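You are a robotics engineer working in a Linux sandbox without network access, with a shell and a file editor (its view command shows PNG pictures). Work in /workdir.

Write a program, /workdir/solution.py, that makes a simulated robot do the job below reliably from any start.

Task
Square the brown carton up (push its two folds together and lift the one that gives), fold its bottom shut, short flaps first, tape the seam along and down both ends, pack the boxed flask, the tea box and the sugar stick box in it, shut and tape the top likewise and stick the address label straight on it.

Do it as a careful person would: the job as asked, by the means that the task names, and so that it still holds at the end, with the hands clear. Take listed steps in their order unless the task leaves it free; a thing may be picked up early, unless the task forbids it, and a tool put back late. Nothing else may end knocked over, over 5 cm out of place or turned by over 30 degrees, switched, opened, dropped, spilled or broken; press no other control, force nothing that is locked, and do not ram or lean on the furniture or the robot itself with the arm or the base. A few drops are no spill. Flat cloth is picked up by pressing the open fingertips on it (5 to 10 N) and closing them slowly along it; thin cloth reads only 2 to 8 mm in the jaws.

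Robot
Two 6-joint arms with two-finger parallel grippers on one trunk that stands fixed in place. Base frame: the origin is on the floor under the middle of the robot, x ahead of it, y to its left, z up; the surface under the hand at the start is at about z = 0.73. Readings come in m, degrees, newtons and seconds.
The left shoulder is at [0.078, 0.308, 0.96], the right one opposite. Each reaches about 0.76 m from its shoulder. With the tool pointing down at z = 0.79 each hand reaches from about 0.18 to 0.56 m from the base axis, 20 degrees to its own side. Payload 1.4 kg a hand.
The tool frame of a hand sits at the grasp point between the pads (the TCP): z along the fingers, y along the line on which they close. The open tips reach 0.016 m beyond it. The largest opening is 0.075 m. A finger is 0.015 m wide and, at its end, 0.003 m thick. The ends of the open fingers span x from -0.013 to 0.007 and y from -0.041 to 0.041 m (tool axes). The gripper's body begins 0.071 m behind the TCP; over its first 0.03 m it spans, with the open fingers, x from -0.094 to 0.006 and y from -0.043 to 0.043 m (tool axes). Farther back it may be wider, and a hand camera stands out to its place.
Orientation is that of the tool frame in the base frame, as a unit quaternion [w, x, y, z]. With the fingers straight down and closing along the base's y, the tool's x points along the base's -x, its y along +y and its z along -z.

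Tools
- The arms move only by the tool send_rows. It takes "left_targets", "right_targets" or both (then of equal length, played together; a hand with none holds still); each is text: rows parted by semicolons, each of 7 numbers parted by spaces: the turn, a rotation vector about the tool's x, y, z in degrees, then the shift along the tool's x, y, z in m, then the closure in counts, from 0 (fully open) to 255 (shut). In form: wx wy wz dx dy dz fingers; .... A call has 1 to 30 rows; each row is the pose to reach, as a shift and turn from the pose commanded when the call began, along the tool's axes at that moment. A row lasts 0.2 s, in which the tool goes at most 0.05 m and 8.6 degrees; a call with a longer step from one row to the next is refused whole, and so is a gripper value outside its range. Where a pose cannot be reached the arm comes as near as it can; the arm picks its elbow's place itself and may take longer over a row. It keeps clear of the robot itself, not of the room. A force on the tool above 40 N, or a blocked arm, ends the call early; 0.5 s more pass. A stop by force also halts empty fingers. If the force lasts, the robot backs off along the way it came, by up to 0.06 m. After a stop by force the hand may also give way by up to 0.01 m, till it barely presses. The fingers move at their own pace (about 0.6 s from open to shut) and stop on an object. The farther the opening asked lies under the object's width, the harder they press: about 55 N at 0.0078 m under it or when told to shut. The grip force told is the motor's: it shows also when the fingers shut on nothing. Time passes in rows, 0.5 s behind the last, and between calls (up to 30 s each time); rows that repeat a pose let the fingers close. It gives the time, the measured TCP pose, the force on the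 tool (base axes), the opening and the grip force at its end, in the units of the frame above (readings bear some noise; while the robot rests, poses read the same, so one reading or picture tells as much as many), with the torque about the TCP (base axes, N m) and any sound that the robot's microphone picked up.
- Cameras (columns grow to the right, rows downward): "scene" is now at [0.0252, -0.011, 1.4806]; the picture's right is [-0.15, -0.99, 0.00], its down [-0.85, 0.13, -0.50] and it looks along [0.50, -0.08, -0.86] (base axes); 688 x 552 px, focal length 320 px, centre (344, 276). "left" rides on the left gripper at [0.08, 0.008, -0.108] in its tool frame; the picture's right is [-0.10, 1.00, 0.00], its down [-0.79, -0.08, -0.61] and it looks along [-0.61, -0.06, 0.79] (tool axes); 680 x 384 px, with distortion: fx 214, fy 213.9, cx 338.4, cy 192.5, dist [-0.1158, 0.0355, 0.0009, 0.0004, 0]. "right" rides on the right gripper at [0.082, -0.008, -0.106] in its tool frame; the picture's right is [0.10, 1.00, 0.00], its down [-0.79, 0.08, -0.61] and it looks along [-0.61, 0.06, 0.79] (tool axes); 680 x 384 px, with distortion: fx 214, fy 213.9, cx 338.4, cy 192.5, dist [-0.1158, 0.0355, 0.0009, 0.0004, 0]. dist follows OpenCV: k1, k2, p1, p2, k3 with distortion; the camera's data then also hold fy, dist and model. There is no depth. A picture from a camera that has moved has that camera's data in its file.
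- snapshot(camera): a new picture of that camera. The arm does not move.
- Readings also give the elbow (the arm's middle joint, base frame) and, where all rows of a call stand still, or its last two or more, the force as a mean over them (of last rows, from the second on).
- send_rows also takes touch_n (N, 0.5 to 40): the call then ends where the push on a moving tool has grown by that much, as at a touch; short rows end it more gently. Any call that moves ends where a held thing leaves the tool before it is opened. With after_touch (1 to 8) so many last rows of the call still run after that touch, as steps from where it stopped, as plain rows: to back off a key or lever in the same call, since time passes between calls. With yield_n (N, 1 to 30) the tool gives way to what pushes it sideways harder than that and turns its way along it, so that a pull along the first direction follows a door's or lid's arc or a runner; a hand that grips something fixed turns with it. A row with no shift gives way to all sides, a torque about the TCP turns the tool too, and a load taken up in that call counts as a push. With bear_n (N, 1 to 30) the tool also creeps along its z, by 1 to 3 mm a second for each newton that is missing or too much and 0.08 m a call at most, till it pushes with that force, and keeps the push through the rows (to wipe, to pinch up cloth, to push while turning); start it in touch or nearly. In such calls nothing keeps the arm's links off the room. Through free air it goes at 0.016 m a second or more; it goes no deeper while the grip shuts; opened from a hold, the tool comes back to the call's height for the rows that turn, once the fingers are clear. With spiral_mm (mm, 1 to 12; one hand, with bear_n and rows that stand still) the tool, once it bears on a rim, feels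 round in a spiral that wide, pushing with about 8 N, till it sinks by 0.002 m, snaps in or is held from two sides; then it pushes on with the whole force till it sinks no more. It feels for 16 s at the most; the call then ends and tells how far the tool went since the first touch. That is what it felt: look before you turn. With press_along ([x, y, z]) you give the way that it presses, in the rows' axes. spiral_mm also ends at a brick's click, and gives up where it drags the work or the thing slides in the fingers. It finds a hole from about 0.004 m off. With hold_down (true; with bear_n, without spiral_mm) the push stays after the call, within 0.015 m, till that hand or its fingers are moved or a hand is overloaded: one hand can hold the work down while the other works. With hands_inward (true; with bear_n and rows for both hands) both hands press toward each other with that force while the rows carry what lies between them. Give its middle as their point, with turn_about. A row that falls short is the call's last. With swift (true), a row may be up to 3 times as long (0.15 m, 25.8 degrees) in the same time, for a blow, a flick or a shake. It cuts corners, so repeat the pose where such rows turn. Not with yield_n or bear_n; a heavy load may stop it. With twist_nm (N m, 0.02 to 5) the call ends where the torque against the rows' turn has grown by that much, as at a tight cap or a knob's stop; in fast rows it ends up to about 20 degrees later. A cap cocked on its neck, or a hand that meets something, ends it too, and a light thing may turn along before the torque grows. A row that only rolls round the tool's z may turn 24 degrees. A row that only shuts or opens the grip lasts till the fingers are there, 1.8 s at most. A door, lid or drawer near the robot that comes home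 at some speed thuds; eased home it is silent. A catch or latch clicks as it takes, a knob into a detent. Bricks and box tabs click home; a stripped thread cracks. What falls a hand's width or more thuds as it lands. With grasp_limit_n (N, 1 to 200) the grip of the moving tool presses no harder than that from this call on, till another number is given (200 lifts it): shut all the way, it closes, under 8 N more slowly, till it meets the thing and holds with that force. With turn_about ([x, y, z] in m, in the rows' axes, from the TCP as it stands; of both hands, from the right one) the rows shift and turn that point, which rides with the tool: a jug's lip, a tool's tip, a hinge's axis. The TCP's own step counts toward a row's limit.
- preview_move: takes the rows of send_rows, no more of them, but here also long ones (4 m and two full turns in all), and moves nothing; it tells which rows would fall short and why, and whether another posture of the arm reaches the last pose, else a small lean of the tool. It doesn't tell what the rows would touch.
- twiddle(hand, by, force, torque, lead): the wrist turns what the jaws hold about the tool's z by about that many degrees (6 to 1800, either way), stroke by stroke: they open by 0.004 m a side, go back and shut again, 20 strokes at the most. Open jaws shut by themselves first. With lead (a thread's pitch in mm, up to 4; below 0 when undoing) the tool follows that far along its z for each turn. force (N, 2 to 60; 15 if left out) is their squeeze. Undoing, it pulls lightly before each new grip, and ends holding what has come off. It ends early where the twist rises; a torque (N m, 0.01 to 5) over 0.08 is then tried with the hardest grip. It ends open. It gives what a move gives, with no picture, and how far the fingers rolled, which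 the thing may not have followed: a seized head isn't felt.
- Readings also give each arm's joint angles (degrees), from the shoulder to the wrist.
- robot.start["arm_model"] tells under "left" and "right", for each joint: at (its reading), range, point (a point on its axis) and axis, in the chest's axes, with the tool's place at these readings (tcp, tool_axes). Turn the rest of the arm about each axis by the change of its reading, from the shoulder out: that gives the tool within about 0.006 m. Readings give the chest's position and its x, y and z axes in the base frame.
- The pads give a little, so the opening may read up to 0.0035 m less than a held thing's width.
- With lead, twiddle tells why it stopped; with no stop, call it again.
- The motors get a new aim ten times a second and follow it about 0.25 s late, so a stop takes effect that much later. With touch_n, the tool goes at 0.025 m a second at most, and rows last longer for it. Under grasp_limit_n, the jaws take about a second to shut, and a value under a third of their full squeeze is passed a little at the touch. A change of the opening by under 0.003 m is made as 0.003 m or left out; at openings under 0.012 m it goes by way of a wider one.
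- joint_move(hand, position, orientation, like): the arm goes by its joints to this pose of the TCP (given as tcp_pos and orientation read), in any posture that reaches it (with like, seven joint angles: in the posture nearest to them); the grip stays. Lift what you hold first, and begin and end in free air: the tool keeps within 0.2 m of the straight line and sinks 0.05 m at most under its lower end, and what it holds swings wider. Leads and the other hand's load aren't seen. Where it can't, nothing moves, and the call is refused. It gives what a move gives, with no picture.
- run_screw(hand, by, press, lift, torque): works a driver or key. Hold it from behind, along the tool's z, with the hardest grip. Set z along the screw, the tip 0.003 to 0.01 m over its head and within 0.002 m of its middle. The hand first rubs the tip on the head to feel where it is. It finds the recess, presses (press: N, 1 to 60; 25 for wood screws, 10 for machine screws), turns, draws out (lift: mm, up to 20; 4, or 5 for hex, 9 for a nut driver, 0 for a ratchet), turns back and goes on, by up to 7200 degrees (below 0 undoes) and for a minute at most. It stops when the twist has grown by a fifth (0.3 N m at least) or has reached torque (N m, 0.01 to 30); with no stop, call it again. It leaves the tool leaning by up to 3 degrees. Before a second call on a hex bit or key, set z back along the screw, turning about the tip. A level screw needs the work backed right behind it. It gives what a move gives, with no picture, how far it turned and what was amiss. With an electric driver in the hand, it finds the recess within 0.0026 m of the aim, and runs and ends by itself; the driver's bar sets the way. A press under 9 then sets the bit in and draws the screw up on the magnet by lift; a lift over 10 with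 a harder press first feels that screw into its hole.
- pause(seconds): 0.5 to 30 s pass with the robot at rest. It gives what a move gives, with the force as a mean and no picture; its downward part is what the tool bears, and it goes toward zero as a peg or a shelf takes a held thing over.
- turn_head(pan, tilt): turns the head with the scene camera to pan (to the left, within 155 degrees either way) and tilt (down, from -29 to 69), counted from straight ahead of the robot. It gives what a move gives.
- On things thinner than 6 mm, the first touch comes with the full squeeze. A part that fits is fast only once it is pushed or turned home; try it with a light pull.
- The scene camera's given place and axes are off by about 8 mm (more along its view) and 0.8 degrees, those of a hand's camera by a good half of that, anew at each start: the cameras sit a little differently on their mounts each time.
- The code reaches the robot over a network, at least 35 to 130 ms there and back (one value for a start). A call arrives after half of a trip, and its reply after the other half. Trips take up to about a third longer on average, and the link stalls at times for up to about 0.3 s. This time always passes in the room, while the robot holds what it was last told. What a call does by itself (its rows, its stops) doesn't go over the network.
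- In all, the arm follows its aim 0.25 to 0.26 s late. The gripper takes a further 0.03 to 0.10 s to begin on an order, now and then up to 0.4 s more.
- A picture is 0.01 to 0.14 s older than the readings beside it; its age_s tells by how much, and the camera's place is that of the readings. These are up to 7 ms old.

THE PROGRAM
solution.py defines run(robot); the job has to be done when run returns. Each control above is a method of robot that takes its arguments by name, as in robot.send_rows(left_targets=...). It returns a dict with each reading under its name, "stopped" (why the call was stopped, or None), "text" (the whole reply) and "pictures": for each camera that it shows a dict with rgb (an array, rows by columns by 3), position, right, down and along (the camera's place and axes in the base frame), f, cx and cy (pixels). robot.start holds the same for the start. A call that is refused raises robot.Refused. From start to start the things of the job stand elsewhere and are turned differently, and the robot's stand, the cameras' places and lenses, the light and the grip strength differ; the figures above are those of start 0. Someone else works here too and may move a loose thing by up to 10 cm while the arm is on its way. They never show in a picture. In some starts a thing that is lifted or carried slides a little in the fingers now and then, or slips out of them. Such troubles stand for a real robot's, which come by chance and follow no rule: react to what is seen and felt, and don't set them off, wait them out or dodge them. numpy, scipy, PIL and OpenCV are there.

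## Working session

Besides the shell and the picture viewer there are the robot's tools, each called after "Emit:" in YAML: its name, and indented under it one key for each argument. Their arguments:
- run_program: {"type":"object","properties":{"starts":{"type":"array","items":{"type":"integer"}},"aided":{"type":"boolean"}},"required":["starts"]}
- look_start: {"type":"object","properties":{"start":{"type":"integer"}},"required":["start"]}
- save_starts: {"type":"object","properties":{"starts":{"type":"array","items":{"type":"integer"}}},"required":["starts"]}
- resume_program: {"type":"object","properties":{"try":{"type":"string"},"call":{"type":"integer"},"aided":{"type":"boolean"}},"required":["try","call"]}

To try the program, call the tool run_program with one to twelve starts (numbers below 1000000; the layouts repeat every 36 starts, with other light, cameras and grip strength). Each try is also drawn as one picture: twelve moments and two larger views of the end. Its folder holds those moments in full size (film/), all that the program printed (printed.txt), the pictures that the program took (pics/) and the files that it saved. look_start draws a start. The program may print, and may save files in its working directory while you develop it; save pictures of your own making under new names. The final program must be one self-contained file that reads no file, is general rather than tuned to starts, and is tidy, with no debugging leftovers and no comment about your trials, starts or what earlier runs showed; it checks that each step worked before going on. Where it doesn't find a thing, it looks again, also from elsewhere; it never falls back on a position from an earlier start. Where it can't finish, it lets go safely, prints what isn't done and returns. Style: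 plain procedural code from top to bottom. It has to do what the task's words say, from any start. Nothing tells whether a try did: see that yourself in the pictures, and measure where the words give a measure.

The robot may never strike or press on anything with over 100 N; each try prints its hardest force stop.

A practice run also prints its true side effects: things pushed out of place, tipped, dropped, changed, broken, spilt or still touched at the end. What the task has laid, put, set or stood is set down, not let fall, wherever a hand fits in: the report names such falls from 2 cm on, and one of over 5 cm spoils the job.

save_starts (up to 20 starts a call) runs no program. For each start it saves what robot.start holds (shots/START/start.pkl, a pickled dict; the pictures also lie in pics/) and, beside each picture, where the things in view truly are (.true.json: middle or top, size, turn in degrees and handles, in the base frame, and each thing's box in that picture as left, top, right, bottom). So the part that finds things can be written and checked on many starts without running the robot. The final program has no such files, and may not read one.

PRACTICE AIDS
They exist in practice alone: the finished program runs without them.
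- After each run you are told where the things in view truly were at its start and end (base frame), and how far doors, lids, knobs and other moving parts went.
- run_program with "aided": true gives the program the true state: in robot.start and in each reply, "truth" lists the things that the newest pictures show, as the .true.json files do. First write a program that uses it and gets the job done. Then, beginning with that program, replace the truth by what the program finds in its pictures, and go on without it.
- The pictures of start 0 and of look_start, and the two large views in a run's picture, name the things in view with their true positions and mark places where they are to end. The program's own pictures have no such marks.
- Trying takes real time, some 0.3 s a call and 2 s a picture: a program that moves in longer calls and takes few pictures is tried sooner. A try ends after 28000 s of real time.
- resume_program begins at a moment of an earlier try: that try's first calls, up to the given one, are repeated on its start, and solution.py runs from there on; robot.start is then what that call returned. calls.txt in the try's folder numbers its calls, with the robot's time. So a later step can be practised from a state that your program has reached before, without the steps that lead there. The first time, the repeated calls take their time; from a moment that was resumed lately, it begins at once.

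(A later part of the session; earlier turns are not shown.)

```bash
cd /workdir && cat src/6_pack.py src/9_run.py; cat dev/overlay.py; ls dev
```

```text
# ---------------------------------------------------------------- packing

# The boxes lie side by side along the seam. For each: where it is grasped, its middle along the carton, where across it
# the box comes down, pushes to make room and ends, and the tilt that keeps the hand off the wall.
LANES = {"flask": (0.015, 0.02, (0.035, 0.054, 0.051), 22), "tea": (0.035, 0.003, (-0.015, 0.007, 0.003), 14),
         "sugar": (0.022, 0.05, (-0.056, -0.037, -0.054), -18)}


def packing_grasp(name):
    return box_grasp(name, 55, LANES[name][0])


def packing_yaw(name, things):
    """How well the left hand can take a box for packing, and the box's yaw counted from the end that suits."""
    centre, yaw, _ = things[name]
    others = [thing for other, thing in things.items() if other != name]
    return max((grasp_ease("left", packing_grasp(name), (centre, turned), others), turned) for turned in (wrap(yaw), wrap(yaw + 180)))


def in_carton(grasp, size, place, along, across, rise, tilt, width=0.0, borne=1.0):
    """A box whose middle is over this place in the carton, and its lowest edge `rise` over the floor."""
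    axes = turn(Z, place[1] - 90) @ turn(X, tilt)
    low = size[1] / 2 * sin(abs(tilt)) + size[2] / 2 * cos(tilt)
    middle = on_table(*place[0][:2]) + turn(Z, place[1]) @ [across, -along, 0.0075 + low + rise]
    return holding(grasp, middle - axes[:, 2] * size[2] / 2, axes, width, borne)


def packing_ease(place, things):
    ways = []
    for name, (ahead, along, (_, _, across), tilt) in LANES.items():
        size = BOXES[name][0]
        grasp = (name, np.array([ahead, 0, size[2]]), tool(0, 55))
        ways += [in_carton(grasp, size, place, along, 0, 0.21, 0), in_carton(grasp, size, place, along, across, 0, tilt)]
    return ease("left", ways, things)


def pack(name):
    prepare(name)
    if name in DONE:
        return
    for _ in range(2):
        if packing_ease(THINGS["carton"], obstacles("carton")) < 0 and apart(THINGS["carton"], PLAN["pack"]) > 0.03:
            tow(PLAN["pack"])
    grasp, (_, along, (first, pushed, last), tilt) = packing_grasp(name), LANES[name]
    pick_up("left", grasp, packing_yaw(name, THINGS)[1])
    place, size = find_carton(), ARMS["left"]["source"][2]

    def at(*stage):
        return in_carton(grasp, size, place, along, *stage)

    travel("left", at(0, 0.225, 0))
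    confirm_carton()
    move("left", at(0, 0.2, 0), speed=0.06)
    trim("left")
    try:
        move("left", at(0, 0.13, 0), at(first / 2, 0.09, tilt / 2), speed=0.08)
        for nearer in (0, 0.012, 0.024):
            move("left", at(first - nearer, 0.06, tilt), at(first - nearer, 0.01, tilt), speed=0.06)
            if lag("left")[2] < 0.018:
                break
        move("left", at(pushed - nearer, 0.01, tilt), at(last - nearer, 0.006, tilt), speed=0.05)
        last -= nearer
        move("left", at(last, -0.004, tilt, 0, 0), speed=0.04)
        check(lag("left")[2] < 0.032, "the %s doesn't get down into the carton" % name)
        width = opening("left") + 0.007
        ARMS["left"]["held"] = []
        move("left", *[at(last, 0, tilt, width, 0)] * 3, at(last - 0.04 * sin(tilt), 0.04, tilt, width, 0), speed=0.05)
    finally:
        width = 0.0 if ARMS["left"]["held"] else 0.04
        if width:
            DONE.add(name)
        move("left", at(0, 0.1, 0, width, 0), at(0, 0.22, 0, width, 0), speed=0.12)
    rest("left")


# ---------------------------------------------------------------- the job

STEPS = [("find the things", get_bearings, lambda: "bearings" in DONE),
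         ("square the carton", square_carton, lambda: STATE["form"] != "flat" and (STATE["form"] != "lying" or STATE["shear"] > -22)),
         ("stand it bottom up", stand_bottom_up, lambda: STATE["form"] not in ("flat", "lying")),
         ("shut and tape the bottom", lambda: shut_and_tape("bottom"), lambda: "bottom taped" in DONE),
         ("lay it on its end", lay_on_end, lambda: STATE["form"] in ("on end", "upright")),
         ("stand it upright", stand_upright, lambda: STATE["form"] == "upright"),
         ("pack the flask", lambda: pack("flask"), lambda: "flask" in DONE),
         ("pack the tea", lambda: pack("tea"), lambda: "tea" in DONE),
         ("pack the sugar", lambda: pack("sugar"), lambda: "sugar" in DONE),
         ("shut and tape the top", lambda: shut_and_tape("top"), lambda: "top taped" in DONE),
         ("put the gun back", return_gun, lambda: "gun back" in DONE),
         ("stick the label on", stick_label, lambda: "label" in DONE)]
ATTEMPTS = 9


def begin(robot):
    for record in (STATE, THINGS, PLAN, DONE):
        record.clear()
    STATE.update({"robot": robot, "last": robot.start, "table colour": {}, "mount": {camera: np.zeros(6) for camera in ("scene", *HANDS)},
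                  "form": "flat", "folds": OPEN, "bent": np.zeros(4), "sealed": False, "strips": 0, "awkward": None})
    THINGS.update(unseen=(on_table(0.6, -0.2), 0, (0.8, 1.4, 0.08)), leaflet=(on_table(0.7, -0.2), 0, (0.2, 0.8, 0.27)))
    for hand in HANDS:
        ARMS[hand] = {"offset": np.zeros(6), "shift": np.zeros(3), "trim": np.zeros(6), "held": [], "aim": read_pose(hand), "adrift": False}
        ARMS[hand].update(way=way(*read_pose(hand), WIDE), home=joints(hand))


def stand_back():
    """Frees both hands and takes them aside."""
    for action in (let_go, rest, let_go, rest):
        for hand in HANDS:
            try:
                if not at_rest(hand):
                    action(hand)
            except (Trouble, STATE["robot"].Refused) as trouble:
                print("Drawing the %s hand back: %s." % (hand, trouble))


def run(robot):
    begin(robot)
    attempts, upset = {name: 0 for name, _, _ in STEPS}, False
    while True:
        to_do = [(name, step) for name, step, done in STEPS if not done()]
        if not to_do:
            print("The carton is packed, taped and labelled.")
            return
        name, step = to_do[0]
        if step is return_gun and attempts[name] == ATTEMPTS:
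            name, step = to_do[-1]
        if attempts[name] == ATTEMPTS:
            print("Not done: %s." % ", ".join(name for name, _ in to_do))
            return
        try:
            if upset and "bearings" in DONE:
                recognise_carton()
            else:
                step()
                attempts[name] += 1
            upset = False
        except (Trouble, robot.Refused) as trouble:
            print("Trying to %s: %s." % (name, trouble))
            attempts[name] += 1
            upset = True
            stand_back()


# ================================================================ debug overlay
import sys, os, pickle, time, traceback, base64, zlib
DBG = {"calls": 0, "truth": {}, "told": {}, "ang": "", "n": 0}
LOGF = open("log.txt", "w")
os.makedirs("dbg", exist_ok=True)
NAMES = {"boxed flask": "flask", "tea box": "tea", "sugar stick box": "sugar", "red tape gun": "gun", "label feeder": "feeder", "address label": "label",
         "brown carton": "C", "brown carton inside": "in"}


def log(*words):
    LOGF.write(("%d %.0fs " % (DBG["calls"], STATE["last"]["time_s"] if "last" in STATE else 0)) + " ".join(str(w) for w in words).replace(", ", ",") + "\n")
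    LOGF.flush()


def mm(v):
    return (np.asarray(v) * 1000).round().astype(int).tolist()


class Spy:
    def __init__(s, robot):
        s.robot, s.start, s.Refused = robot, robot.start, robot.Refused
        s.note(robot.start)

    def note(s, r):
        for t in r.get("truth", []) or []:
            DBG["truth"][NAMES.get(t["name"], t["name"].replace("brown carton ", ""))] = dict(t, call=DBG["calls"])

    def __getattr__(s, name):
        def call(**k):
            DBG["calls"] += 1
            r = getattr(s.robot, name)(**k)
            s.note(r)
            for key in r:
                if "out of reach" in key:
                    log("SHORT", where(), key[:5], r[key][:110])
            if r.get("heard"):
                DBG["heard"] = DBG.get("heard", "") + " " + str(r["heard"])
            if name == "snapshot":
                DBG["pic"] = r["pictures"][k["camera"]]
                if KEEP:
                    cv2.imwrite("dbg/%03d_%s_%s.jpg" % (DBG["calls"], k["camera"], DBG.get("tag") or where().split(":")[0]), np.asarray(DBG["pic"]["rgb"])[:, :, ::-1], [1, 92])
            return r
        return call


def where():
    f = sys._getframe(1)
    while f.f_code.co_name in ("move", "both", "travel", "rest", "roll", "follow", "call", "look", "logged", "snap", "survey", "find_carton", "find", "check", "accept_carton", "glance", "__getattr__") and f.f_back:
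        f = f.f_back
    return "%s:%d" % (f.f_code.co_name, f.f_lineno)


def changes():
    s, T = "", DBG["truth"]
    for n, t in T.items():
        if "now" in t or t["call"] != DBG["calls"] or (n == "C" and "in" in T and T["in"]["call"] == DBG["calls"] and STATE["form"] in RIM):
            continue
        v = np.r_[np.array(t.get("centre", t.get("top"))) * 1000, t.get("yaw", 0), t.get("tilt", 0)]
        if n == "in" and STATE["form"] not in RIM:
            continue
        if n in DBG["told"] and np.abs(v - DBG["told"][n]).max() > 3.5:
            s += " %s=%s" % (n, v.round().astype(int).tolist())
        if n not in DBG["told"] or np.abs(v - DBG["told"][n]).max() > 3.5:
            DBG["told"][n] = v
    for n, t in sorted(T.items()):
        if "now" in t and n not in ("back wall", "right wall") and t["call"] == DBG["calls"]:
            k = ("k" if "back" in n else n[0]) + n.split()[1][0]
            if abs(t["now"] - DBG["told"].get(k, 0)) > 2.5:
                DBG["told"][k] = t["now"]
                s += " %s=%d" % (k, t["now"])
    return s


def snap(camera="scene", tag=None):
    DBG["tag"] = tag
    STATE["robot"].snapshot(camera=camera)
    DBG["tag"] = None


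_follow = follow


def follow(paths, **k):
    at, trouble = where(), None
    if sys._getframe(2).f_code.co_name == "travel":
        at += "T"
    try:
        _follow(paths, **k)
    except Trouble as e:
        trouble = e
    s = at
    for h in HANDS:
        if h in paths or ARMS[h]["way"][3].any():
            dev = np.linalg.norm(rotvec(read_pose(h)[1] @ ARMS[h]["aim"][1].T))
            s += " |%s%s e%s r%.0f%s F%s o%.1f" % (h[0].upper(), mm(pose(h)[0]) if h in paths else "", mm(lag(h)), skew(h), " D%.1f" % dev if dev > 17 else "", np.round(STATE["last"][h + "_wrist_force"]).astype(int).tolist(), 1000 * opening(h))
    if "right" in paths and sys._getframe(2).f_code.co_name == "roll":
        s += " ro%s" % mm(roller_on(sys._getframe(2).f_locals["box"]))
    log(s, "|" + changes(), DBG.pop("heard", ""), "STOP %s" % trouble if trouble else "")
    if trouble or at.split(":")[0] in SNAP:
        snap("scene", at.replace(":", "_"))
    if trouble:
        raise trouble


_look = look


def look(camera="scene"):
    state = pickle.dumps(({k: dict(v, pictures=None) if k == "last" else v for k, v in STATE.items() if k != "robot"}, ARMS, THINGS, PLAN, DONE))
    view = _look(camera)
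    picture = dict(DBG["pic"], rgb=cv2.imencode(".png", np.asarray(DBG["pic"]["rgb"]))[1])
    pickle.dump((camera, picture, state, {n: t for n, t in DBG["truth"].items() if t["call"] == DBG["calls"]}), open("dbg/look_%03d.pkl" % DBG["calls"], "wb"))
    return view


_find = find


def find(name, view, tipped=False):
    seen = _find(name, view, tipped)
    t, s = DBG["truth"].get(name), ""
    if tipped and not seen:
        return seen
    if seen:
        s = "%s %.0f" % (mm(THINGS[name][0][:2]), THINGS[name][1]) + " TIPPED" * tipped
        if name == "gun" and (STATE["attitude"][0] or t and t["tilt"] > 8):
            s += " %s/%s" % (STATE["attitude"], t and (t["tilt"], t["centre"][2]))
    if seen and t and t["call"] == DBG["calls"]:
        s += " err %s %.0f" % (mm(THINGS[name][0][:2] - t["centre"][:2]), wrap(THINGS[name][1] - t["yaw"] - 90 * (name in ("feeder", "leaflet")), 180))
    old = DBG.get("f" + name)
    DBG["f" + name] = THINGS.get(name) if seen else None
    if not seen or old is None or apart(old, THINGS[name]) > 0.008 or sys._getframe(1).f_code.co_name == "pick_up":
        DBG["finds"] = DBG.get("finds", "") + " [%s %.2f %s]" % (name, seen, s)
    if sys._getframe(1).f_code.co_name not in ("survey", "<listcomp>", "find_either_way") and DBG.get("finds"):
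        log("  find", DBG.pop("finds", ""))
    return seen


_survey = survey


def survey(*needed, **k):
    try:
        return _survey(*needed, **k)
    finally:
        log("  survey", DBG.pop("finds", ""), changes())


_accept_carton, _match_carton, _bare_length, _find_label = accept_carton, match_carton, bare_length, find_label


def match_carton(view, form, folds, wide):
    found = _match_carton(view, form, folds, wide)
    if wide:
        DBG["wide"] = DBG.get("wide", "") + " %s:%.2f" % (form, found[0])
    return found


def accept_carton(match, form, x):
    try:
        return _accept_carton(match, form, x)
    finally:
        t, s = DBG["truth"].get("in"), ""
        if t and t["call"] == DBG["calls"] and form in RIM:
            s = "err %s %.0f" % (mm(x[:2] - t["top"][:2]), wrap(x[2] - t["yaw"] - 90, 180))
        log("  carton", where(), form, "%.2f" % match, mm(x[:2]), "%.0f" % x[2], "sh%.0f" % x[3], s, DBG.pop("wide", ""), changes())


def bare_length(*a):
    length = _bare_length(*a)
    log("  BARE", mm(length))
    return length


def find_label(*a):
    label, match = _find_label(*a)
    t = DBG["truth"].get("label")
    log("  LABEL %.2f" % match, mm(label[0][:2]), "%.0f" % label[1], "true %s %.0f" % (mm(t["centre"]), t["yaw"]) if t else "")
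    return label, match


_note_slip = note_slip


def note_slip():
    try:
        _note_slip()
    finally:
        (p, R), t, s = pose("right"), DBG["truth"].get("gun"), ""
        for _, spot, grip in (FOR_TAPING, ARMS["right"]["grasp"]):
            s += " err%s tilt %.1f" % (mm(p + R @ grip.T @ (0.029 * Z - spot) - (t["centre"] if t else 0)), np.degrees(np.arccos((R @ grip.T)[2, 2])))
        log("  SLIP", mm(spot - HANDLE), "%.1f" % rotvec(grip @ FOR_TAPING[2].T)[1], s, "true", t and t["tilt"])


_make_plan = make_plan


def make_plan(*a):
    STATE["scores"], t = {}, time.time()
    zones = _make_plan(*a)
    log("  plan", *["%s=%s%d(%.1f)" % (n, mm(p[0][:2]), p[1], STATE["scores"][n]) for n, p in PLAN.items() if n in STATE["scores"] and DBG.get("p" + n) is not p and not DBG.update({"p" + n: p})], "%.1fs" % (time.time() - t))
    return zones


_calibrate_arm = calibrate_arm


def calibrate_arm(hand, *a):
    try:
        _calibrate_arm(hand, *a)
    finally:
        log("  calib", hand, ARMS[hand]["offset"].round(1).tolist(), mm(ARMS[hand]["shift"]), mm(STATE["mount"][hand]))


_check = check


def check(worked, complaint):
    if not worked:
        log("TROUBLE", where(), complaint)
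        snap("scene", "trouble")
    _check(worked, complaint)


class Done(Exception):
    pass


def checkpoint(name, extra=None):
    state = {k: v for k, v in STATE.items() if k not in ("robot", "last")}
    pickle.dump((state, ARMS, THINGS, PLAN, DONE), open("dbg/ck_%d.pkl" % DBG["calls"], "wb"))
    log("=====", name, "real %.0fs" % (time.time() - T0))


def logged(number, name, step):
    def logged():
        if number > UNTIL:
            raise Done()
        checkpoint("%d %s" % (number, name), number)
        step()
    return logged


ATTEMPTS = TRIES
STEPS = [(name, logged(number, name, step), done) for number, (name, step, done) in enumerate(STEPS)]
_run, _begin, T0 = run, begin, time.time()


def begin(robot):
    _begin(robot)
    if RESUME:
        state, arms, things, plan, done = pickle.loads(zlib.decompress(base64.b64decode(RESUME[1])))
        DBG["calls"] = RESUME[0]
        THINGS.clear()
        STATE.update(state), [ARMS[h].update(arms[h]) for h in HANDS], THINGS.update(things), PLAN.update(plan)
        DONE.update(done)


def run(robot):
    try:
        if "experiment" in globals():
            robot = Spy(robot)
            begin(robot)
            experiment(robot)
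        else:
            _run(Spy(robot))
    except Done:
        pass
    except Exception:
        log("Traceback", [(f.name, f.lineno) for f in traceback.extract_tb(sys.exc_info()[2])], repr(sys.exc_info()[1]))
        print(traceback.format_exc()[-100:])
    log("END real %.0fs" % (time.time() - T0))
S.py
V.py
base.py
bl.py
bl2.py
bl3.py
build.sh
build2.sh
cal.py
cam.py
cams.pkl
cc.py
close.py
coll.py
colours.py
dbg.py
dbg2.py
dry.py
e1.py
e11.py
e12.py
e13.py
e14.py
e15.py
e16.py
e17.py
ed.py
ends.py
ex1.py
ex10.py
ex11.py
ex12.py
ex13.py
ex14.py
ex15.py
ex16.py
ex17.py
ex18.py
ex19.py
ex2.py
ex20.py
ex21.py
ex22.py
ex23.py
ex24.py
ex25.py
ex26.py
ex27.py
ex28.py
ex29.py
ex3.py
ex30.py
ex31.py
ex32.py
ex33.py
ex34.py
ex35.py
ex36.py
ex37.py
ex38.py
ex39.py
ex4.py
ex40.py
ex41.py
ex42.py
ex43.py
ex5.py
ex6.py
ex7.py
ex8.py
ex9.py
fc.py
ff.py
fingers.py
fingers2.py
first.py
flaps.py
flip.py
ft.py
fttrue.py
g1.py
g2.py
gun.py
gun2.py
gunset.py
h1.py
h2.py
h3.py
h4.py
h5.py
h6.py
h7.py
handerr.py
handerr2.py
held.py
held2.py
held3.py
held4.py
hold.py
hold2.py
incarton.py
kin.py
label.py
layouts.pkl
layouts.py
lf.py
lg.py
lights.py
lookat.py
mk.py
mock.py
mont.py
motion.py
motion2.py
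nf.py
ns.py
ns2.py
off.py
overlay.py
pack.py
plate.py
q1.py
q2.py
q3.py
rc.py
rc2.py
sc.py
sc2.py
scan.py
sl.py
slip.py
sq.py
sq2.py
starterr.py
steps.py
steps2.py
steps3.py
steps4.py
steps5.py
steps6.py
su.py
sweep_lf.py
t.py
t1.py
t10.py
t11.py
t12.py
t13.py
t14.py
t2.py
t3.py
t4.py
t5.py
t6.py
t7.py
t8.py
t9.py
tape.py
tapes.py
tp.py
truecam.py
ts.py
unused.py
up.py
up2.py
vis.py
wall_scan.py
x1.py
x2.py
x3.py
x4.py
x5.py
x6.py
x7.py
```

```bash
cd /workdir && cat src/3_things.py; cat dev/ex43.py
```

```text
# ---------------------------------------------------------------- moving loose things

# A grasp is a thing's name with the TCP's place and the tool's axes in the thing's own frame.
WEIGHT = {"flask": 2.5, "tea": 0.7, "sugar": 1.0, "gun": 3.8}
GUN_BALLS = np.array([[0.033, 0.0075, 0.029, 0.06], [0.1, -0.035, 0.029, 0.036], [0.135, -0.045, 0.029, 0.03],
                      [-0.09, -0.018, 0.029, 0.02], [-0.135, -0.018, 0.029, 0.02]])
HANDLE = np.array([-0.052, -0.018, 0.026])
FOR_TAPING = ("gun", HANDLE, tool(180, 105))


def box_grasp(name, pitch, ahead):
    return name, np.array([ahead, 0, THINGS[name][2][2] - 0.004]), tool(0, pitch)


def holding(grasp, origin, axes, width=0.0, borne=1.0, push=(0, 0, 0), at=(0, 0, 0)):
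    """The way that puts a grasped thing's frame at `origin`, bears part of its weight and pushes at its point `at`."""
    name, spot, grip = grasp
    weight, balance = borne * WEIGHT[name] * Z, np.array([0.02 * (name == "gun"), 0, 0.025])
    twist = np.cross(axes @ (balance - spot), weight) + np.cross(axes @ (at - spot), push)
    return way(origin + axes @ spot, axes @ grip, width, weight + push, twist=twist)


def over(grasp, place, rise, width=0.0, borne=0.0):
    return holding(grasp, place[0] + rise * Z, turn(Z, place[1]), width, borne)


def cover(grasp, size=None):
    """Balls, in the tool's axes, that cover a grasped thing."""
    name, spot, grip = grasp
    balls = GUN_BALLS
    if name in BOXES:
        length, width, height = size
        balls = np.array([[x, 0, height / 2, 0.65 * width] for x in np.linspace(-0.5, 0.5, 4) * (length - width)])
    return [np.c_[(balls[:, :3] - spot) @ grip, balls[:, 3]]]


def grasp_ease(hand, grasp, place, things):
    return ease(hand, [over(grasp, place, rise, WIDE) for rise in (0, 0.075)], things)


def hovering(hand, place):
    """The way in which a held thing hangs over a place; higher if something tall stands close by."""
    ways = [over(ARMS[hand]["grasp"], place, rise, borne=1) for rise in (0.075, 0.11)]
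    return max(ways, key=lambda option: ease(hand, [option], obstacles(), ARMS[hand]["held"]))


def pick_up(hand, grasp, yaw):
    """Takes a thing, whose yaw is counted as `yaw`, and lifts it a little."""
    name = grasp[0]
    place = THINGS[name] = (THINGS[name][0], yaw, THINGS[name][2])
    hover = max(0.06, place[2][2] - grasp[1][2] + 0.025)
    travel(hand, over(grasp, place, hover, WIDE))
    view = look(hand)
    if find(name, view) and apart(place, THINGS[name]) < (0.022 if name == "gun" else 0.015):
        place = blend(place, (THINGS[name][0], yaw + wrap(THINGS[name][1] - yaw, 180)), 0 if name == "gun" else 0.6)
    else:
        rest(hand)
        survey(name, close_view=view)
        check(apart(place, THINGS[name]) < 0.012 and THINGS[name][2] == place[2], "the %s was moved" % name)
        travel(hand, over(grasp, place, hover, WIDE))
    move(hand, over(grasp, place, 0.04, WIDE), speed=0.06)
    trim(hand)
    move(hand, over(grasp, place, 0, WIDE), speed=0.06)
    if lag(hand)[2] > 0.006:
        trim(hand)
        move(hand, over(grasp, place, 0, WIDE), speed=0.06)
    STATE["awkward"] = name if lag(hand)[2] > 0.01 else None
    check(not STATE["awkward"], "the fingers don't get down beside the " + name)
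    move(hand, over(grasp, place, 0), grasp_limit_n=200 if name == "gun" else 14)
    check(opening(hand) > 0.015, "the %s isn't in the jaws" % name)
    length, width, height = THINGS.pop(name)[2]
    if name in BOXES and abs(opening(hand) + 0.001 - height) < abs(opening(hand) + 0.001 - width):
        width, height = height, width
    ARMS[hand].update(held=cover(grasp, (length, width, height)), grasp=grasp, source=(*place[:2], (length, width, height)))
    move(hand, over(grasp, place, 0.01, borne=1), hovering(hand, place), speed=0.08)
    glance()


def vacant(place, size):
    return all(gap((*place[:2], size), THINGS[name]) > 0.003 for name in BOXES if name in THINGS)


def put_down(hand, place):
    grasp = ARMS[hand]["grasp"]
    travel(hand, hovering(hand, place))
    glance()
    check(vacant(place, ARMS[hand]["source"][2]), "something lies where the %s is to go" % grasp[0])
    trim(hand)
    move(hand, over(grasp, place, 0.015, borne=1), speed=0.08)
    if lag(hand)[2] > 0.012:
        move(hand, hovering(hand, place), speed=0.08)
        raise Trouble("the %s doesn't get down to the table" % grasp[0])
    move(hand, over(grasp, place, 0, borne=1), over(grasp, place, -0.004), speed=0.05)
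    width = min(opening(hand) + 0.025, WIDE)
    ARMS[hand]["held"] = []
    THINGS[grasp[0]] = (*place[:2], ARMS[hand]["source"][2])
    move(hand, over(grasp, place, 0, width))
    move(hand, over(grasp, place, 0.07, width), speed=0.1)


def put_back(hand):
    """Sets down what a hand holds where it came from, or on the nearest free spot."""
    (centre, yaw, size), grasp, things = ARMS[hand]["source"], ARMS[hand]["grasp"], obstacles()
    spots = [(centre + distance * heading(angle), yaw + more) for distance in np.arange(0, 0.2, 0.03) for more in (0, -30, 30) for angle in range(0, 360, 45)]
    put_down(hand, max(spots, key=lambda spot: min(0.2, clear((*spot, np.minimum(size, (0.2, 0.1, 0.1))), things, 0.015) + 0.2, grasp_ease(hand, grasp, spot, things))))


def lay_flat(name):
    """Takes a box that stands on its end from the side, and lays it down."""
    centre, yaw, (*sides, length) = THINGS[name]
    things, high = obstacles(name), max(length / 2, 0.08)

    def grasp(quarters, pitch):
        return name, np.array([0.006 - sides[quarters % 2] / 2, 0, high]), tool(0, pitch)

    def rating(option):
        hand, quarters, pitch = option
        return grasp_ease(hand, grasp(quarters, pitch), (centre, yaw + 90 * quarters), things) - pitch / 50 + 3 * SIDE[hand] * centre[1]

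    hand, quarters, pitch = max(product(HANDS, range(4), (12, 20, 28)), key=rating)
    THINGS[name] = centre, yaw + 90 * quarters, (sides[quarters % 2], sides[1 - quarters % 2], length)
    pick_up(hand, grasp(quarters, pitch), THINGS[name][1])
    size = length, *sorted(sides, key=lambda side: abs(opening(hand) + 0.001 - side))
    lying = name, np.array([high - length / 2, 0, size[2] / 2 - grasp(quarters, pitch)[1][0]]), tool(0, pitch + 90)
    ARMS[hand].update(held=cover(lying, size), grasp=lying, source=(centre, yaw + 90 * quarters, size))
    put_back(hand)
    rest(hand)
    survey(name)


def let_go(hand):
    """Sets down what a hand holds, or opens it, and draws it back."""
    untrim(hand)
    if ARMS[hand]["held"] and opening(hand) > 0.015:
        put_back(hand)
    else:
        (p, R), width = pose(hand), min(opening(hand) + 0.015, WIDE)
        ARMS[hand]["held"] = []
        move(hand, *[way(p, R, width)] * 3, way(p - 0.06 * R[:, 2] + 0.02 * Z, R, width), speed=0.08)


def gun_grasp(start, goal, things):
    """How well the gun can be carried from one place to another, and the best grasp for that."""
    best = -np.inf, None
    for axes in [tool(0, pitch) for pitch in (65, 55, 72, 45, 38)] + [tool(180, pitch) for pitch in (105, 90, 75)]:
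        rating = min(grasp_ease("right", ("gun", HANDLE, axes), place, things) for place in (start, goal))
        if rating > best[0]:
            best = rating, ("gun", HANDLE, axes)
    return best


def leading(hold, part, turned, tip, width=0.0):
    """The right hand on the gun, which is part of the way to its working place, turned, and tipped over about its length.
    The hold is a spot on the gun, the end to which the hand points, and the hand's pitch, swing and lean."""
    (centre, yaw, _), (roll, droop), (spot, end, pitch, swing, lean) = THINGS["gun"], STATE["attitude"], hold
    grip = gun_frame((0, 0, 0), roll, droop)[1].T @ turn(Z, swing) @ turn(X, lean) @ tool(end, pitch)
    x = *(centre + part * (PLAN["gun"][0] + 0.04 * X - centre))[:2], yaw + turned
    middle, axes = gun_frame(x, roll + tip, np.interp(abs(tip), (0, 55, 84), (droop, 0, 19)))
    p, R = middle + axes @ spot, axes @ grip
    lowest = (p + R @ TIP)[2] - abs(R[2, 1]) * (width / 2 + 0.003)
    return way(p + max(TABLE + 0.003 - lowest, 0) * Z, R, width)


def best_stroke():
    """The hold on the gun's handle or roller, and the stroke, that gain most. The hand may be askew, to reach further."""
    (centre, yaw, _), (roll, droop), things = THINGS["gun"], STATE["attitude"], obstacles("gun")
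    middle, axes = gun_frame((0, 0, 0), roll, droop)
    parts = [middle - TABLE * Z + part @ axes.T for part in (ROLL, NOSE)]
    bulk = [(centre + turn(Z, yaw) @ (part.mean(0) * (1, 1, 0)), yaw, np.r_[np.ptp(part, axis=0)[:2], part[:, 2].max()] - 0.015) for part in parts]
    wanted = wrap(PLAN["gun"][1] - yaw)
    strokes = [(part, turned, 0) for part in (1, 0.6, 0.3) for turned in (part * wanted, part * (wanted - 360 * np.sign(wanted)), 0)
               if abs(turned) < 225 and abs(wrap(wanted - turned)) < abs(wanted) + 1]
    strokes += [(1, turned, {90: -55, 180: 84, 270: 55}[roll]) for turned in range(-175, 176, 25) if roll]
    spots = [(x, -0.018, 0) for x in (-0.075, -0.1, -0.13)] + [(0.1415, -0.0505, 0)]
    best = -np.inf, None, None
    for hold in product(spots, (0, 180), (42, 55, 70, 90, 105, 118), (0, -25, 25), (0, -25, 25, -48, 48)):
        roller = hold[0][0] > 0
        askew = abs(hold[3]) + abs(hold[4]) + 30 * roller
        reach = min(ease("right", [leading(hold, 0, 0, 0, WIDE)], things + bulk[:2 - roller]), 0.5)
        for part, turned, tip in strokes:
            gain = 0.15 * part + (0.6 - abs(turned) / 500 if tip else 0.15 * bool(turned)) - askew / 100 - abs(hold[0][0])
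            if reach + gain > best[0] and not (askew and tip or roller and turned):
                p, R = leading(hold, part, turned, tip)[:2]
                ways = [leading(hold, k * part, k * turned, 0) for k in (1, 0.5, 0.25, 0.75)]
                rating = min(reach, ease("right", ways + [way(p, R, 0.05), way(p - 0.07 * R[:, 2] + 0.02 * Z, R, 0.05)], things))
                best = max(best, (rating + gain, hold, (part, turned, tip)))
    check(best[0] > -2, "the gun lies out of reach")
    return best[1:]


def lead_gun():
    """Draws the gun over the table toward its working place, and there tips it on to its next side unless it lies flat."""
    hold, (part, turned, tip) = best_stroke()
    (p, R), steps = leading(hold, 0, 0, 0, WIDE)[:2], np.linspace(0.125, 1, 8)
    travel("right", way(p - 0.05 * R[:, 2] + 0.03 * Z, R, WIDE))
    move("right", way(p - 0.04 * R[:, 2], R), speed=0.08)
    trim("right")
    move("right", way(p, R), speed=0.06)
    move("right", leading(hold, 0, 0, 0, 0.055), leading(hold, 0, 0, 0), speed=0.03, grasp_limit_n=15 if any(hold[3:]) or hold[0][0] > 0 else 200)
    move("right", *[leading(hold, k * part, k * turned, 0) for k in steps], *[leading(hold, part, turned, k * tip) for k in steps], speed=0.06, spin=25)
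    width = min(opening("right") + 0.03, WIDE)
    p, R = leading(hold, part, turned, tip, width)[:2]
    THINGS["gun"] = blend(THINGS["gun"], PLAN["gun"], part)[0], THINGS["gun"][1] + turned, THINGS["gun"][2]
    move("right", *[way(p, R, width)] * 4, way(p - 0.08 * R[:, 2], R, width), speed=0.06)
    rest("right")


def shift_gun(goal):
    """Carries the gun to a place. If it lies too far out or not on its side plate, that is put right first."""
    for _ in range(8):
        rating, grasp = gun_grasp(THINGS["gun"], goal, obstacles("gun"))
        at_hand = apart(THINGS["gun"], PLAN["gun"]) < 0.07 and abs(wrap(THINGS["gun"][1] - PLAN["gun"][1])) < 90
        if STATE["attitude"] == ON_PLATE and (rating > 0.15 or at_hand):
            pick_up("right", grasp, THINGS["gun"][1])
            put_down("right", goal)
            rest("right")
            survey("gun")
            return
        lead_gun()
        survey("gun")
    raise Trouble("the gun can't be laid flat within reach")


def towing(box, hold, up, width=0.0):
    """A hand from above on a standing flap. The hold is the flap's number, the place along it, and the hand's swing and pitch."""
    flap, along, swing, pitch = hold
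    outward = box[1] + 90 * (flap + 1)
    R, tip = tool(outward + swing, pitch), box[0] + turn(Z, outward) @ [(0.1218, 0.0868)[flap % 2], along, up]
    return way(tip - R @ TIP, R, width)


def tow(place):
    """Draws the open carton by one of its flaps to a place, or as far toward it as one hold reaches."""
    start, things, goal = find_carton(), obstacles("carton"), on_rim(STATE["form"], place)

    def rating(option):
        hand, part, *hold = option
        return part + 0.2 * (hold[0] % 2) + min(0.6, ease(hand, [towing(box, hold, up, 0.05) for box in (start, blend(start, goal, part)) for up in (0.055, 0.12)], things))

    hand, part, *hold = max(product(HANDS, (1, 0.6), range(4), (0, -0.045, 0.045), (-90, 90), (75, 62, 90, 110, 125)), key=rating)
    goal = blend(start, goal, part)
    travel(hand, towing(start, hold, 0.125, 0.06))
    confirm_carton()
    move(hand, towing(start, hold, 0.058, 0.06), speed=0.08)
    move(hand, towing(start, hold, 0.058), grasp_limit_n=40)
    check(opening(hand) > 0.0012, "a flap isn't in the jaws")
    move(hand, *[towing(blend(start, goal, part), hold, 0.06) for part in np.linspace(0.1, 1, 10)], speed=0.06, spin=20)
    note_carton(STATE["form"], goal)
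    move(hand, *[towing(goal, hold, up, 0.04) for up in (0.06, 0.06, 0.06, 0.125)], speed=0.08)
    rest(hand)
    return find_carton()


def dragging(place, spot, rise=0.0, push=(0, 0, 0)):
    """Open fingertips on a spot of the carton's top: a point in the carton's frame, and the hand's swing."""
    *point, swing = spot
    R, tip = tool(place[1] + swing, 80), on_table(*place[0][:2]) + turn(Z, place[1]) @ point + rise * Z
    return way(tip - R @ TIP, R, WIDE, push, tip)


def drag(start, goal, spots, press):
    """Slides the carton over the table with fingertips pressed on each hand's spot. Only two hands can turn it."""
    def through(*stages, speed):
        follow({hand: [dragging(blend(start, goal, part), spot, rise, press * (0.45 * pull * pulls[hand] - down * Z))
                       for part, rise, down, pull in stages] for hand, spot in spots.items()}, speed=speed, spin=20)

    goal, pulls = blend(start, goal, 1 + min(0.4, 0.02 / len(spots) / apart(start, goal))), {}
    for hand, spot in spots.items():
        shift = dragging(goal, spot)[0] - dragging(start, spot)[0]
        pulls[hand] = shift / max(np.linalg.norm(shift), 0.02)
        travel(hand, dragging(start, spot, 0.05))
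    confirm_carton()
    through((0, 0.015, 0, 0), speed=0.08)
    trim(*spots)
    through((0, 0, 0, 0), (0, 0, 1, 0), speed=0.05)
    through(*[(part, 0, 1, 1) for part in (0, 0.25, 0.5, 0.75, 1)], speed=0.06)
    through((1, 0, 1, 0), (1, 0, 0, 0), (1, 0.06, 0, 0), speed=0.08)


def slide_to(goal):
    """Slides the shut carton to a place, unless it is near enough, and returns how it then stands."""
    box = find_carton(SHUT)
    for _ in range(3):
        if apart(box, (goal[0], box[1])) > 0.02:
            ends, spots = (box, (goal[0], box[1])), [(-0.6 * off, off, RIM[STATE["form"]] + 0.004, 0) for off in (0, 0.03, 0.06, 0.09)]
            spot = max(spots, key=lambda option: min(ease("right", [dragging(end, option, 0.06) for end in ends], obstacles("carton")), 0.3))
            drag(*ends, {"right": spot}, 8)
            note_carton(STATE["form"], (goal[0], box[1]), SHUT)
            rest("right")
            box = find_carton(SHUT)
    return box



# hand looks at every kind of spot, logged against the truth
def probe(spots, names):
    for tag, spot in spots:
        seen = False
        for view in peer_at([spot]):
            seen, before = True, dict(THINGS)
            for name in names:
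                THINGS.pop(name, None)
                DBG.pop("f" + name, None)
                m = _find(name, view)
                t = DBG["truth"].get(name)
                log("  PEER", tag, mm(spot[:2]), "cam", mm(view["position"]), name, "%.2f" % m, ("err %s %.0f" % (mm(THINGS[name][0][:2] - t["centre"][:2]), wrap(THINGS[name][1] - t["yaw"], 180))) if m and t else "")
            THINGS.clear(); THINGS.update(before)
        if not seen:
            log("  PEER", tag, mm(spot[:2]), "unreachable")

_pack = pack
def pack(name):
    centre = THINGS["carton"][0]
    if name == "flask" and "probed" not in DBG:
        DBG["probed"] = 1
        rest(*HANDS)
        probe([(n, THINGS[n][0]) for n in BOXES if n in THINGS] + [("behind", centre + 0.22 * heading(np.degrees(np.arctan2(centre[1], centre[0])))), ("in", centre)], list(BOXES))
    _pack(name)
    if name != "flask":
        probe([("in", THINGS["carton"][0])], list(BOXES))
```

```bash
cd /workdir && cat src/8_plan.py
```

```text
# ---------------------------------------------------------------- where the work is done

def clear(thing, things, overhang):
    """How well a footprint keeps off the things and on the table, on the scale of `ease`."""
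    corners = posed([block(0, thing[2])], *thing[0][:2], thing[1])[0]
    near, left = STATE["edges"]
    return min(corners[:, 0].min() - near + overhang, left - corners[:, 1].max() + overhang, *[gap(thing, other) for other in things]) / 0.02


def choose(stage, x, y, yaw, turns, *ratings, span=0.12, step=0.02):
    """Plans a stage at the place near a nominal one whose worst rating is best. A place chosen before is preferred."""
    steps = np.arange(-span, span + 0.001, step)
    options = [(np.hypot(dx, dy) / 0.4 + abs(more) / 100, (on_table(x + dx, y + dy), yaw + more)) for dx in steps for dy in steps for more in turns]
    if stage in PLAN:
        options.append((np.hypot(*(PLAN[stage][0][:2] - (x, y))) / 0.4 - 0.3, PLAN[stage]))
    score = -np.inf
    for cost, place in sorted(options, key=lambda option: option[0]):
        value = 0.8
        for rating in ratings:
            if value - cost > score:
                value = min(value, rating(place))
        if value - cost > score:
            PLAN[stage], score = place, value - cost
    return PLAN[stage]


def carton_for_packing():
    return carton_at("upright", THINGS["carton"] if STATE["form"] == "upright" else PLAN["pack"])


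def make_plan():
    """Chooses the places, given the things that stay where they are. Returns the footprints that the boxes have to keep off."""
    fixed, zones = obstacles(*BOXES, "flat", "carton", "gun"), []
    centre, yaw, _ = STATE["gun place"]
    back = choose("gun back", *centre[:2], yaw, (0, -9, 9, -17, 17), lambda place: gun_grasp(place, place, fixed)[0] + 0.4, span=0.02)
    choose("gun", 0.42, -0.5, 65, (0, -10, 10, -20), lambda place: clear((*place, (0.2, 0.1, 0.06)), fixed, 0.015),
           lambda place: grasp_ease("right", FOR_TAPING, place, fixed), lambda place: gun_grasp(back, place, fixed)[0] + 0.4)
    near = fixed + [(*PLAN["gun"], (0.307, 0.125, 0.058))]

    def stands(place, overhang=0.07):
        return clear(carton_at("upright", place), fixed, overhang)

    for form in ("upright",) if "bottom taped" in DONE else ("upright", "bottom up"):
        shut = choose("shut " + form, 0.455, -0.15, 5, (0, -7, 7), stands, lambda place: folding_ease(on_rim(form, place), near))
        tape = choose("tape " + form, 0.46, -0.13, 60, (0, -5, 7, 14), stands, lambda place: stands(blend(shut, place, 0.5)),
                      lambda place: taping_ease(on_rim(form, place), fixed),
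                      lambda place: 1 if form == "upright" else tumbling_ease(place, place, HIGH_HOLD, near))
        if form == "bottom up":
            zones += [carton_at(form, blend(shut, tape, part)) for part in (0, 0.5, 1)]
    pack = choose("pack", 0.44, -0.08, 50, (0, -15, 15), lambda place: stands(place, 0.09), lambda place: packing_ease(place, fixed),
                  lambda place: pinching_ease(on_rim("upright", place), near),
                  lambda place: standing_ease("on end", place, (place[0], place[1] - 90), near, 3)[0])
    tipped = (pack[0], pack[1] - 90)
    zones.append(carton_for_packing())
    if STATE["form"] not in ("on end", "upright"):
        centre, yaw = (THINGS["carton"] if "bottom taped" in DONE else PLAN["tape bottom up"])[:2]
        PLAN.pop("lift", None)
        start = choose("lift", *centre[:2], yaw, (0, -7, -14), stands, lambda place: 0.3 + tumbling_ease(place, place, LOW_HOLD, near), span=0.1)
        on_end = choose("on end", 0.43, -0.11, 0, (0, -10, -20), lambda place: clear(carton_at("on end", place), fixed, 0.07),
                        lambda place: 0.4 + min(clear(part, fixed, 0.15) for part in swept(start, place) + trail("on end", place, tipped)),
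                        lambda place: tumbling_ease(start, place, TIPPING[1:] + ((90, 0.05, 0.03),), near),
                        lambda place: min(standing_ease("on end", (place[0] + off * X, place[1]), tipped, near)[0] for off in (-0.035, 0.02)))
        zones += [carton_at("bottom up", start), carton_at("on end", on_end), *swept(start, on_end), *trail("on end", on_end, tipped)]
    if "flat" in THINGS:
        flat, around = THINGS["flat"], obstacles(*BOXES, "flat")

        def turnable(spot, yaw):
            return turning_ease(((spot, flat[1]), (spot, yaw)), around) + 0.3

        centre, yaw = choose("square", *flat[0][:2], flat[1], [0] + [yaw - flat[1] for yaw in range(-15, 21, 5)], *squaring_ratings(around),
                             lambda place: 1 if abs(place[1] - flat[1]) < 5 else max(turnable(*place), 0.5), span=0.16)
        spot = choose("turn", *centre[:2], yaw, (0,), lambda place: clear((*place, flat[2]), around, 0.16),
                      lambda place: min(turnable(*place), turnable(place[0] + 0.02 * (X - Y), yaw)))[0]
        zones += [flat, squaring_zone((centre, yaw)), (centre + (SPAN / 2 + 0.07) * heading(yaw + 90), yaw, (0.2, 0.14, 0.1))]
        if abs(yaw - flat[1]) > 5 and turning_ease((flat, (centre, yaw)), around) < 0:
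            zones += [(spot, turned, flat[2]) for turned in (flat[1], yaw)]
    if "top taped" in DONE:
        centre, yaw, _ = THINGS["carton"]
        choose("label", *centre[:2], yaw, (0,), stands, lambda place: labelling_ease(place, fixed), span=0.16)
    return zones


def parked(name, things, zones):
    """How well a box keeps out of the way and lies ready for packing."""
    others = [thing for other, thing in things.items() if other not in (name, "flat", "carton")]
    room_left = min(clear(things[name], zones + others, 0.025), 1)
    return room_left if room_left < 0 else min(room_left, packing_yaw(name, {**dict(enumerate(others)), name: things[name], "carton": carton_for_packing()})[0])


def shifting_grasp(name, goal, things):
    """The best hand, grasp and pair of yaws to take a box from where it lies to a goal."""
    others = [thing for other, thing in things.items() if other != name]
    options = []
    for hand in HANDS:
        for pitch, ahead in ((70, 0), (85, 0), (55, 0), (45, -0.03), (40, -0.04)):
            grasp = box_grasp(name, pitch, ahead)
            ends = [max((grasp_ease(hand, grasp, (place[0], yaw), others), yaw) for yaw in (wrap(place[1]), wrap(place[1] + 180)))
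                    for place in (things[name], goal)]
            options.append((min(ends[0][0], ends[1][0]), hand, grasp, ends[0][1], ends[1][1]))
            if options[-1][0] > 0.6:
                return options[-1]
    return max(options, key=lambda option: option[0])


def draw_nearer(name):
    """Draws a box that can't be grasped where it lies to a better spot, with shut fingertips pressed on its top."""
    (centre, yaw, size), things = THINGS[name], obstacles(name)
    outward = {hand: np.degrees(np.arctan2(*(centre - root(hand))[1::-1])) for hand in HANDS}

    def pressing(hand, pitch, shift, rise=0.0, push=(0, 0, 0)):
        R, tip = tool(outward[hand], pitch), centre + shift + (size[2] + 0.003 + rise) * Z
        return way(tip - R @ TIP, R, 0.0, push, tip)

    def rating(option):
        hand, pitch, shift = option
        there = {**THINGS, name: (centre + shift, yaw, size)}
        return min(ease(hand, [pressing(hand, pitch, part * shift, rise) for part in (0, 1) for rise in (0, 0.05)], things),
                   *[clear((centre + part * shift, yaw, size), things, 0.02) + 0.3 for part in (0.5, 1)],
                   max(packing_yaw(name, there)[0], shifting_grasp(name, there[name], there)[0] - 0.3))

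    hand, pitch, shift = max([(hand, pitch, -distance * heading(outward[hand] + aside)) for hand in HANDS for pitch in (70, 55, 40)
                              for distance in (0.06, 0.035, 0.09, 0.13) for aside in (0, -35, 35, -70, 70)], key=rating)
    rest(*[other for other in HANDS if other != hand])
    travel(hand, pressing(hand, pitch, 0, 0.05))
    move(hand, pressing(hand, pitch, 0, 0.015), speed=0.06)
    trim(hand)
    move(hand, pressing(hand, pitch, 0), pressing(hand, pitch, 0, 0, -5 * Z), speed=0.04)
    move(hand, *[pressing(hand, pitch, part * shift, 0, 2 * shift / np.linalg.norm(shift) - 5 * Z) for part in (0, 0.5, 1)], speed=0.05)
    THINGS[name], STATE["awkward"] = (centre + shift, yaw, size), None
    move(hand, pressing(hand, pitch, shift), pressing(hand, pitch, shift, 0.05), speed=0.08)
    rest(hand)
    survey(name)


def parking_moves(zones):
    """A few moves after which all boxes that lie on the table are well parked."""
    names = [name for name in BOXES if name in THINGS]
    near, left = STATE["edges"]
    chance, best, score = np.random.default_rng(0), [], min([parked(name, THINGS, zones) for name in names] + [1])
    for _ in range(60):
        if score > 0.25 - 0.15 * len(best):
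            break
        things, moves, worst = dict(THINGS), [], 1
        for name in chance.permutation(names):
            if parked(name, things, zones) < 0.3 or chance.random() < 0.2:
                spots = [(on_table(*chance.uniform((near + 0.04, 0.05), (0.6, min(left - 0.03, 0.42)))), chance.uniform(-100, 20), things[name][2]) for _ in range(80)]
                goal = max(spots, key=lambda spot: parked(name, {**things, name: spot}, zones) - apart(spot, things[name]))
                rating, *shift = shifting_grasp(name, goal, things)
                things[name], worst = goal, min(worst, rating + 0.3)
                moves.append((goal, *shift))
        value = min(worst, *[parked(name, things, zones) for name in names]) - 0.15 * len(moves)
        if value > score:
            best, score = moves, value
    return best


def prepare(*needed):
    """Looks at the table, plans the places and moves boxes that are in the way."""
    if "carton" in THINGS:
        find_carton()
    survey(*needed, *[name for name in BOXES if name not in DONE])
    for name in BOXES:
        if name in THINGS and STATE["form"] == "upright" and gap((THINGS[name][0], 0, (0, 0)), THINGS["carton"]) < 0:
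            del THINGS[name]
            DONE.add(name)
        elif name in THINGS and THINGS[name][2][2] > THINGS[name][2][0]:
            lay_flat(name)
        elif name in THINGS and (STATE["awkward"] == name or shifting_grasp(name, THINGS[name], {name: THINGS[name]})[0] < 0):
            draw_nearer(name)
    zones, boxes = make_plan(), [name for name in BOXES if name in THINGS]
    for _ in range(3):
        moves = parking_moves(zones)
        if not moves:
            return
        for goal, hand, grasp, yaw, goal_yaw in moves:
            rest(*[other for other in HANDS if other != hand])
            pick_up(hand, grasp, yaw)
            put_down(hand, (goal[0], goal_yaw))
        rest(*HANDS)
        survey(*[name for name in needed if name not in BOXES], *boxes)
        if min(parked(name, THINGS, zones) for name in boxes) > -0.3:
            return
```

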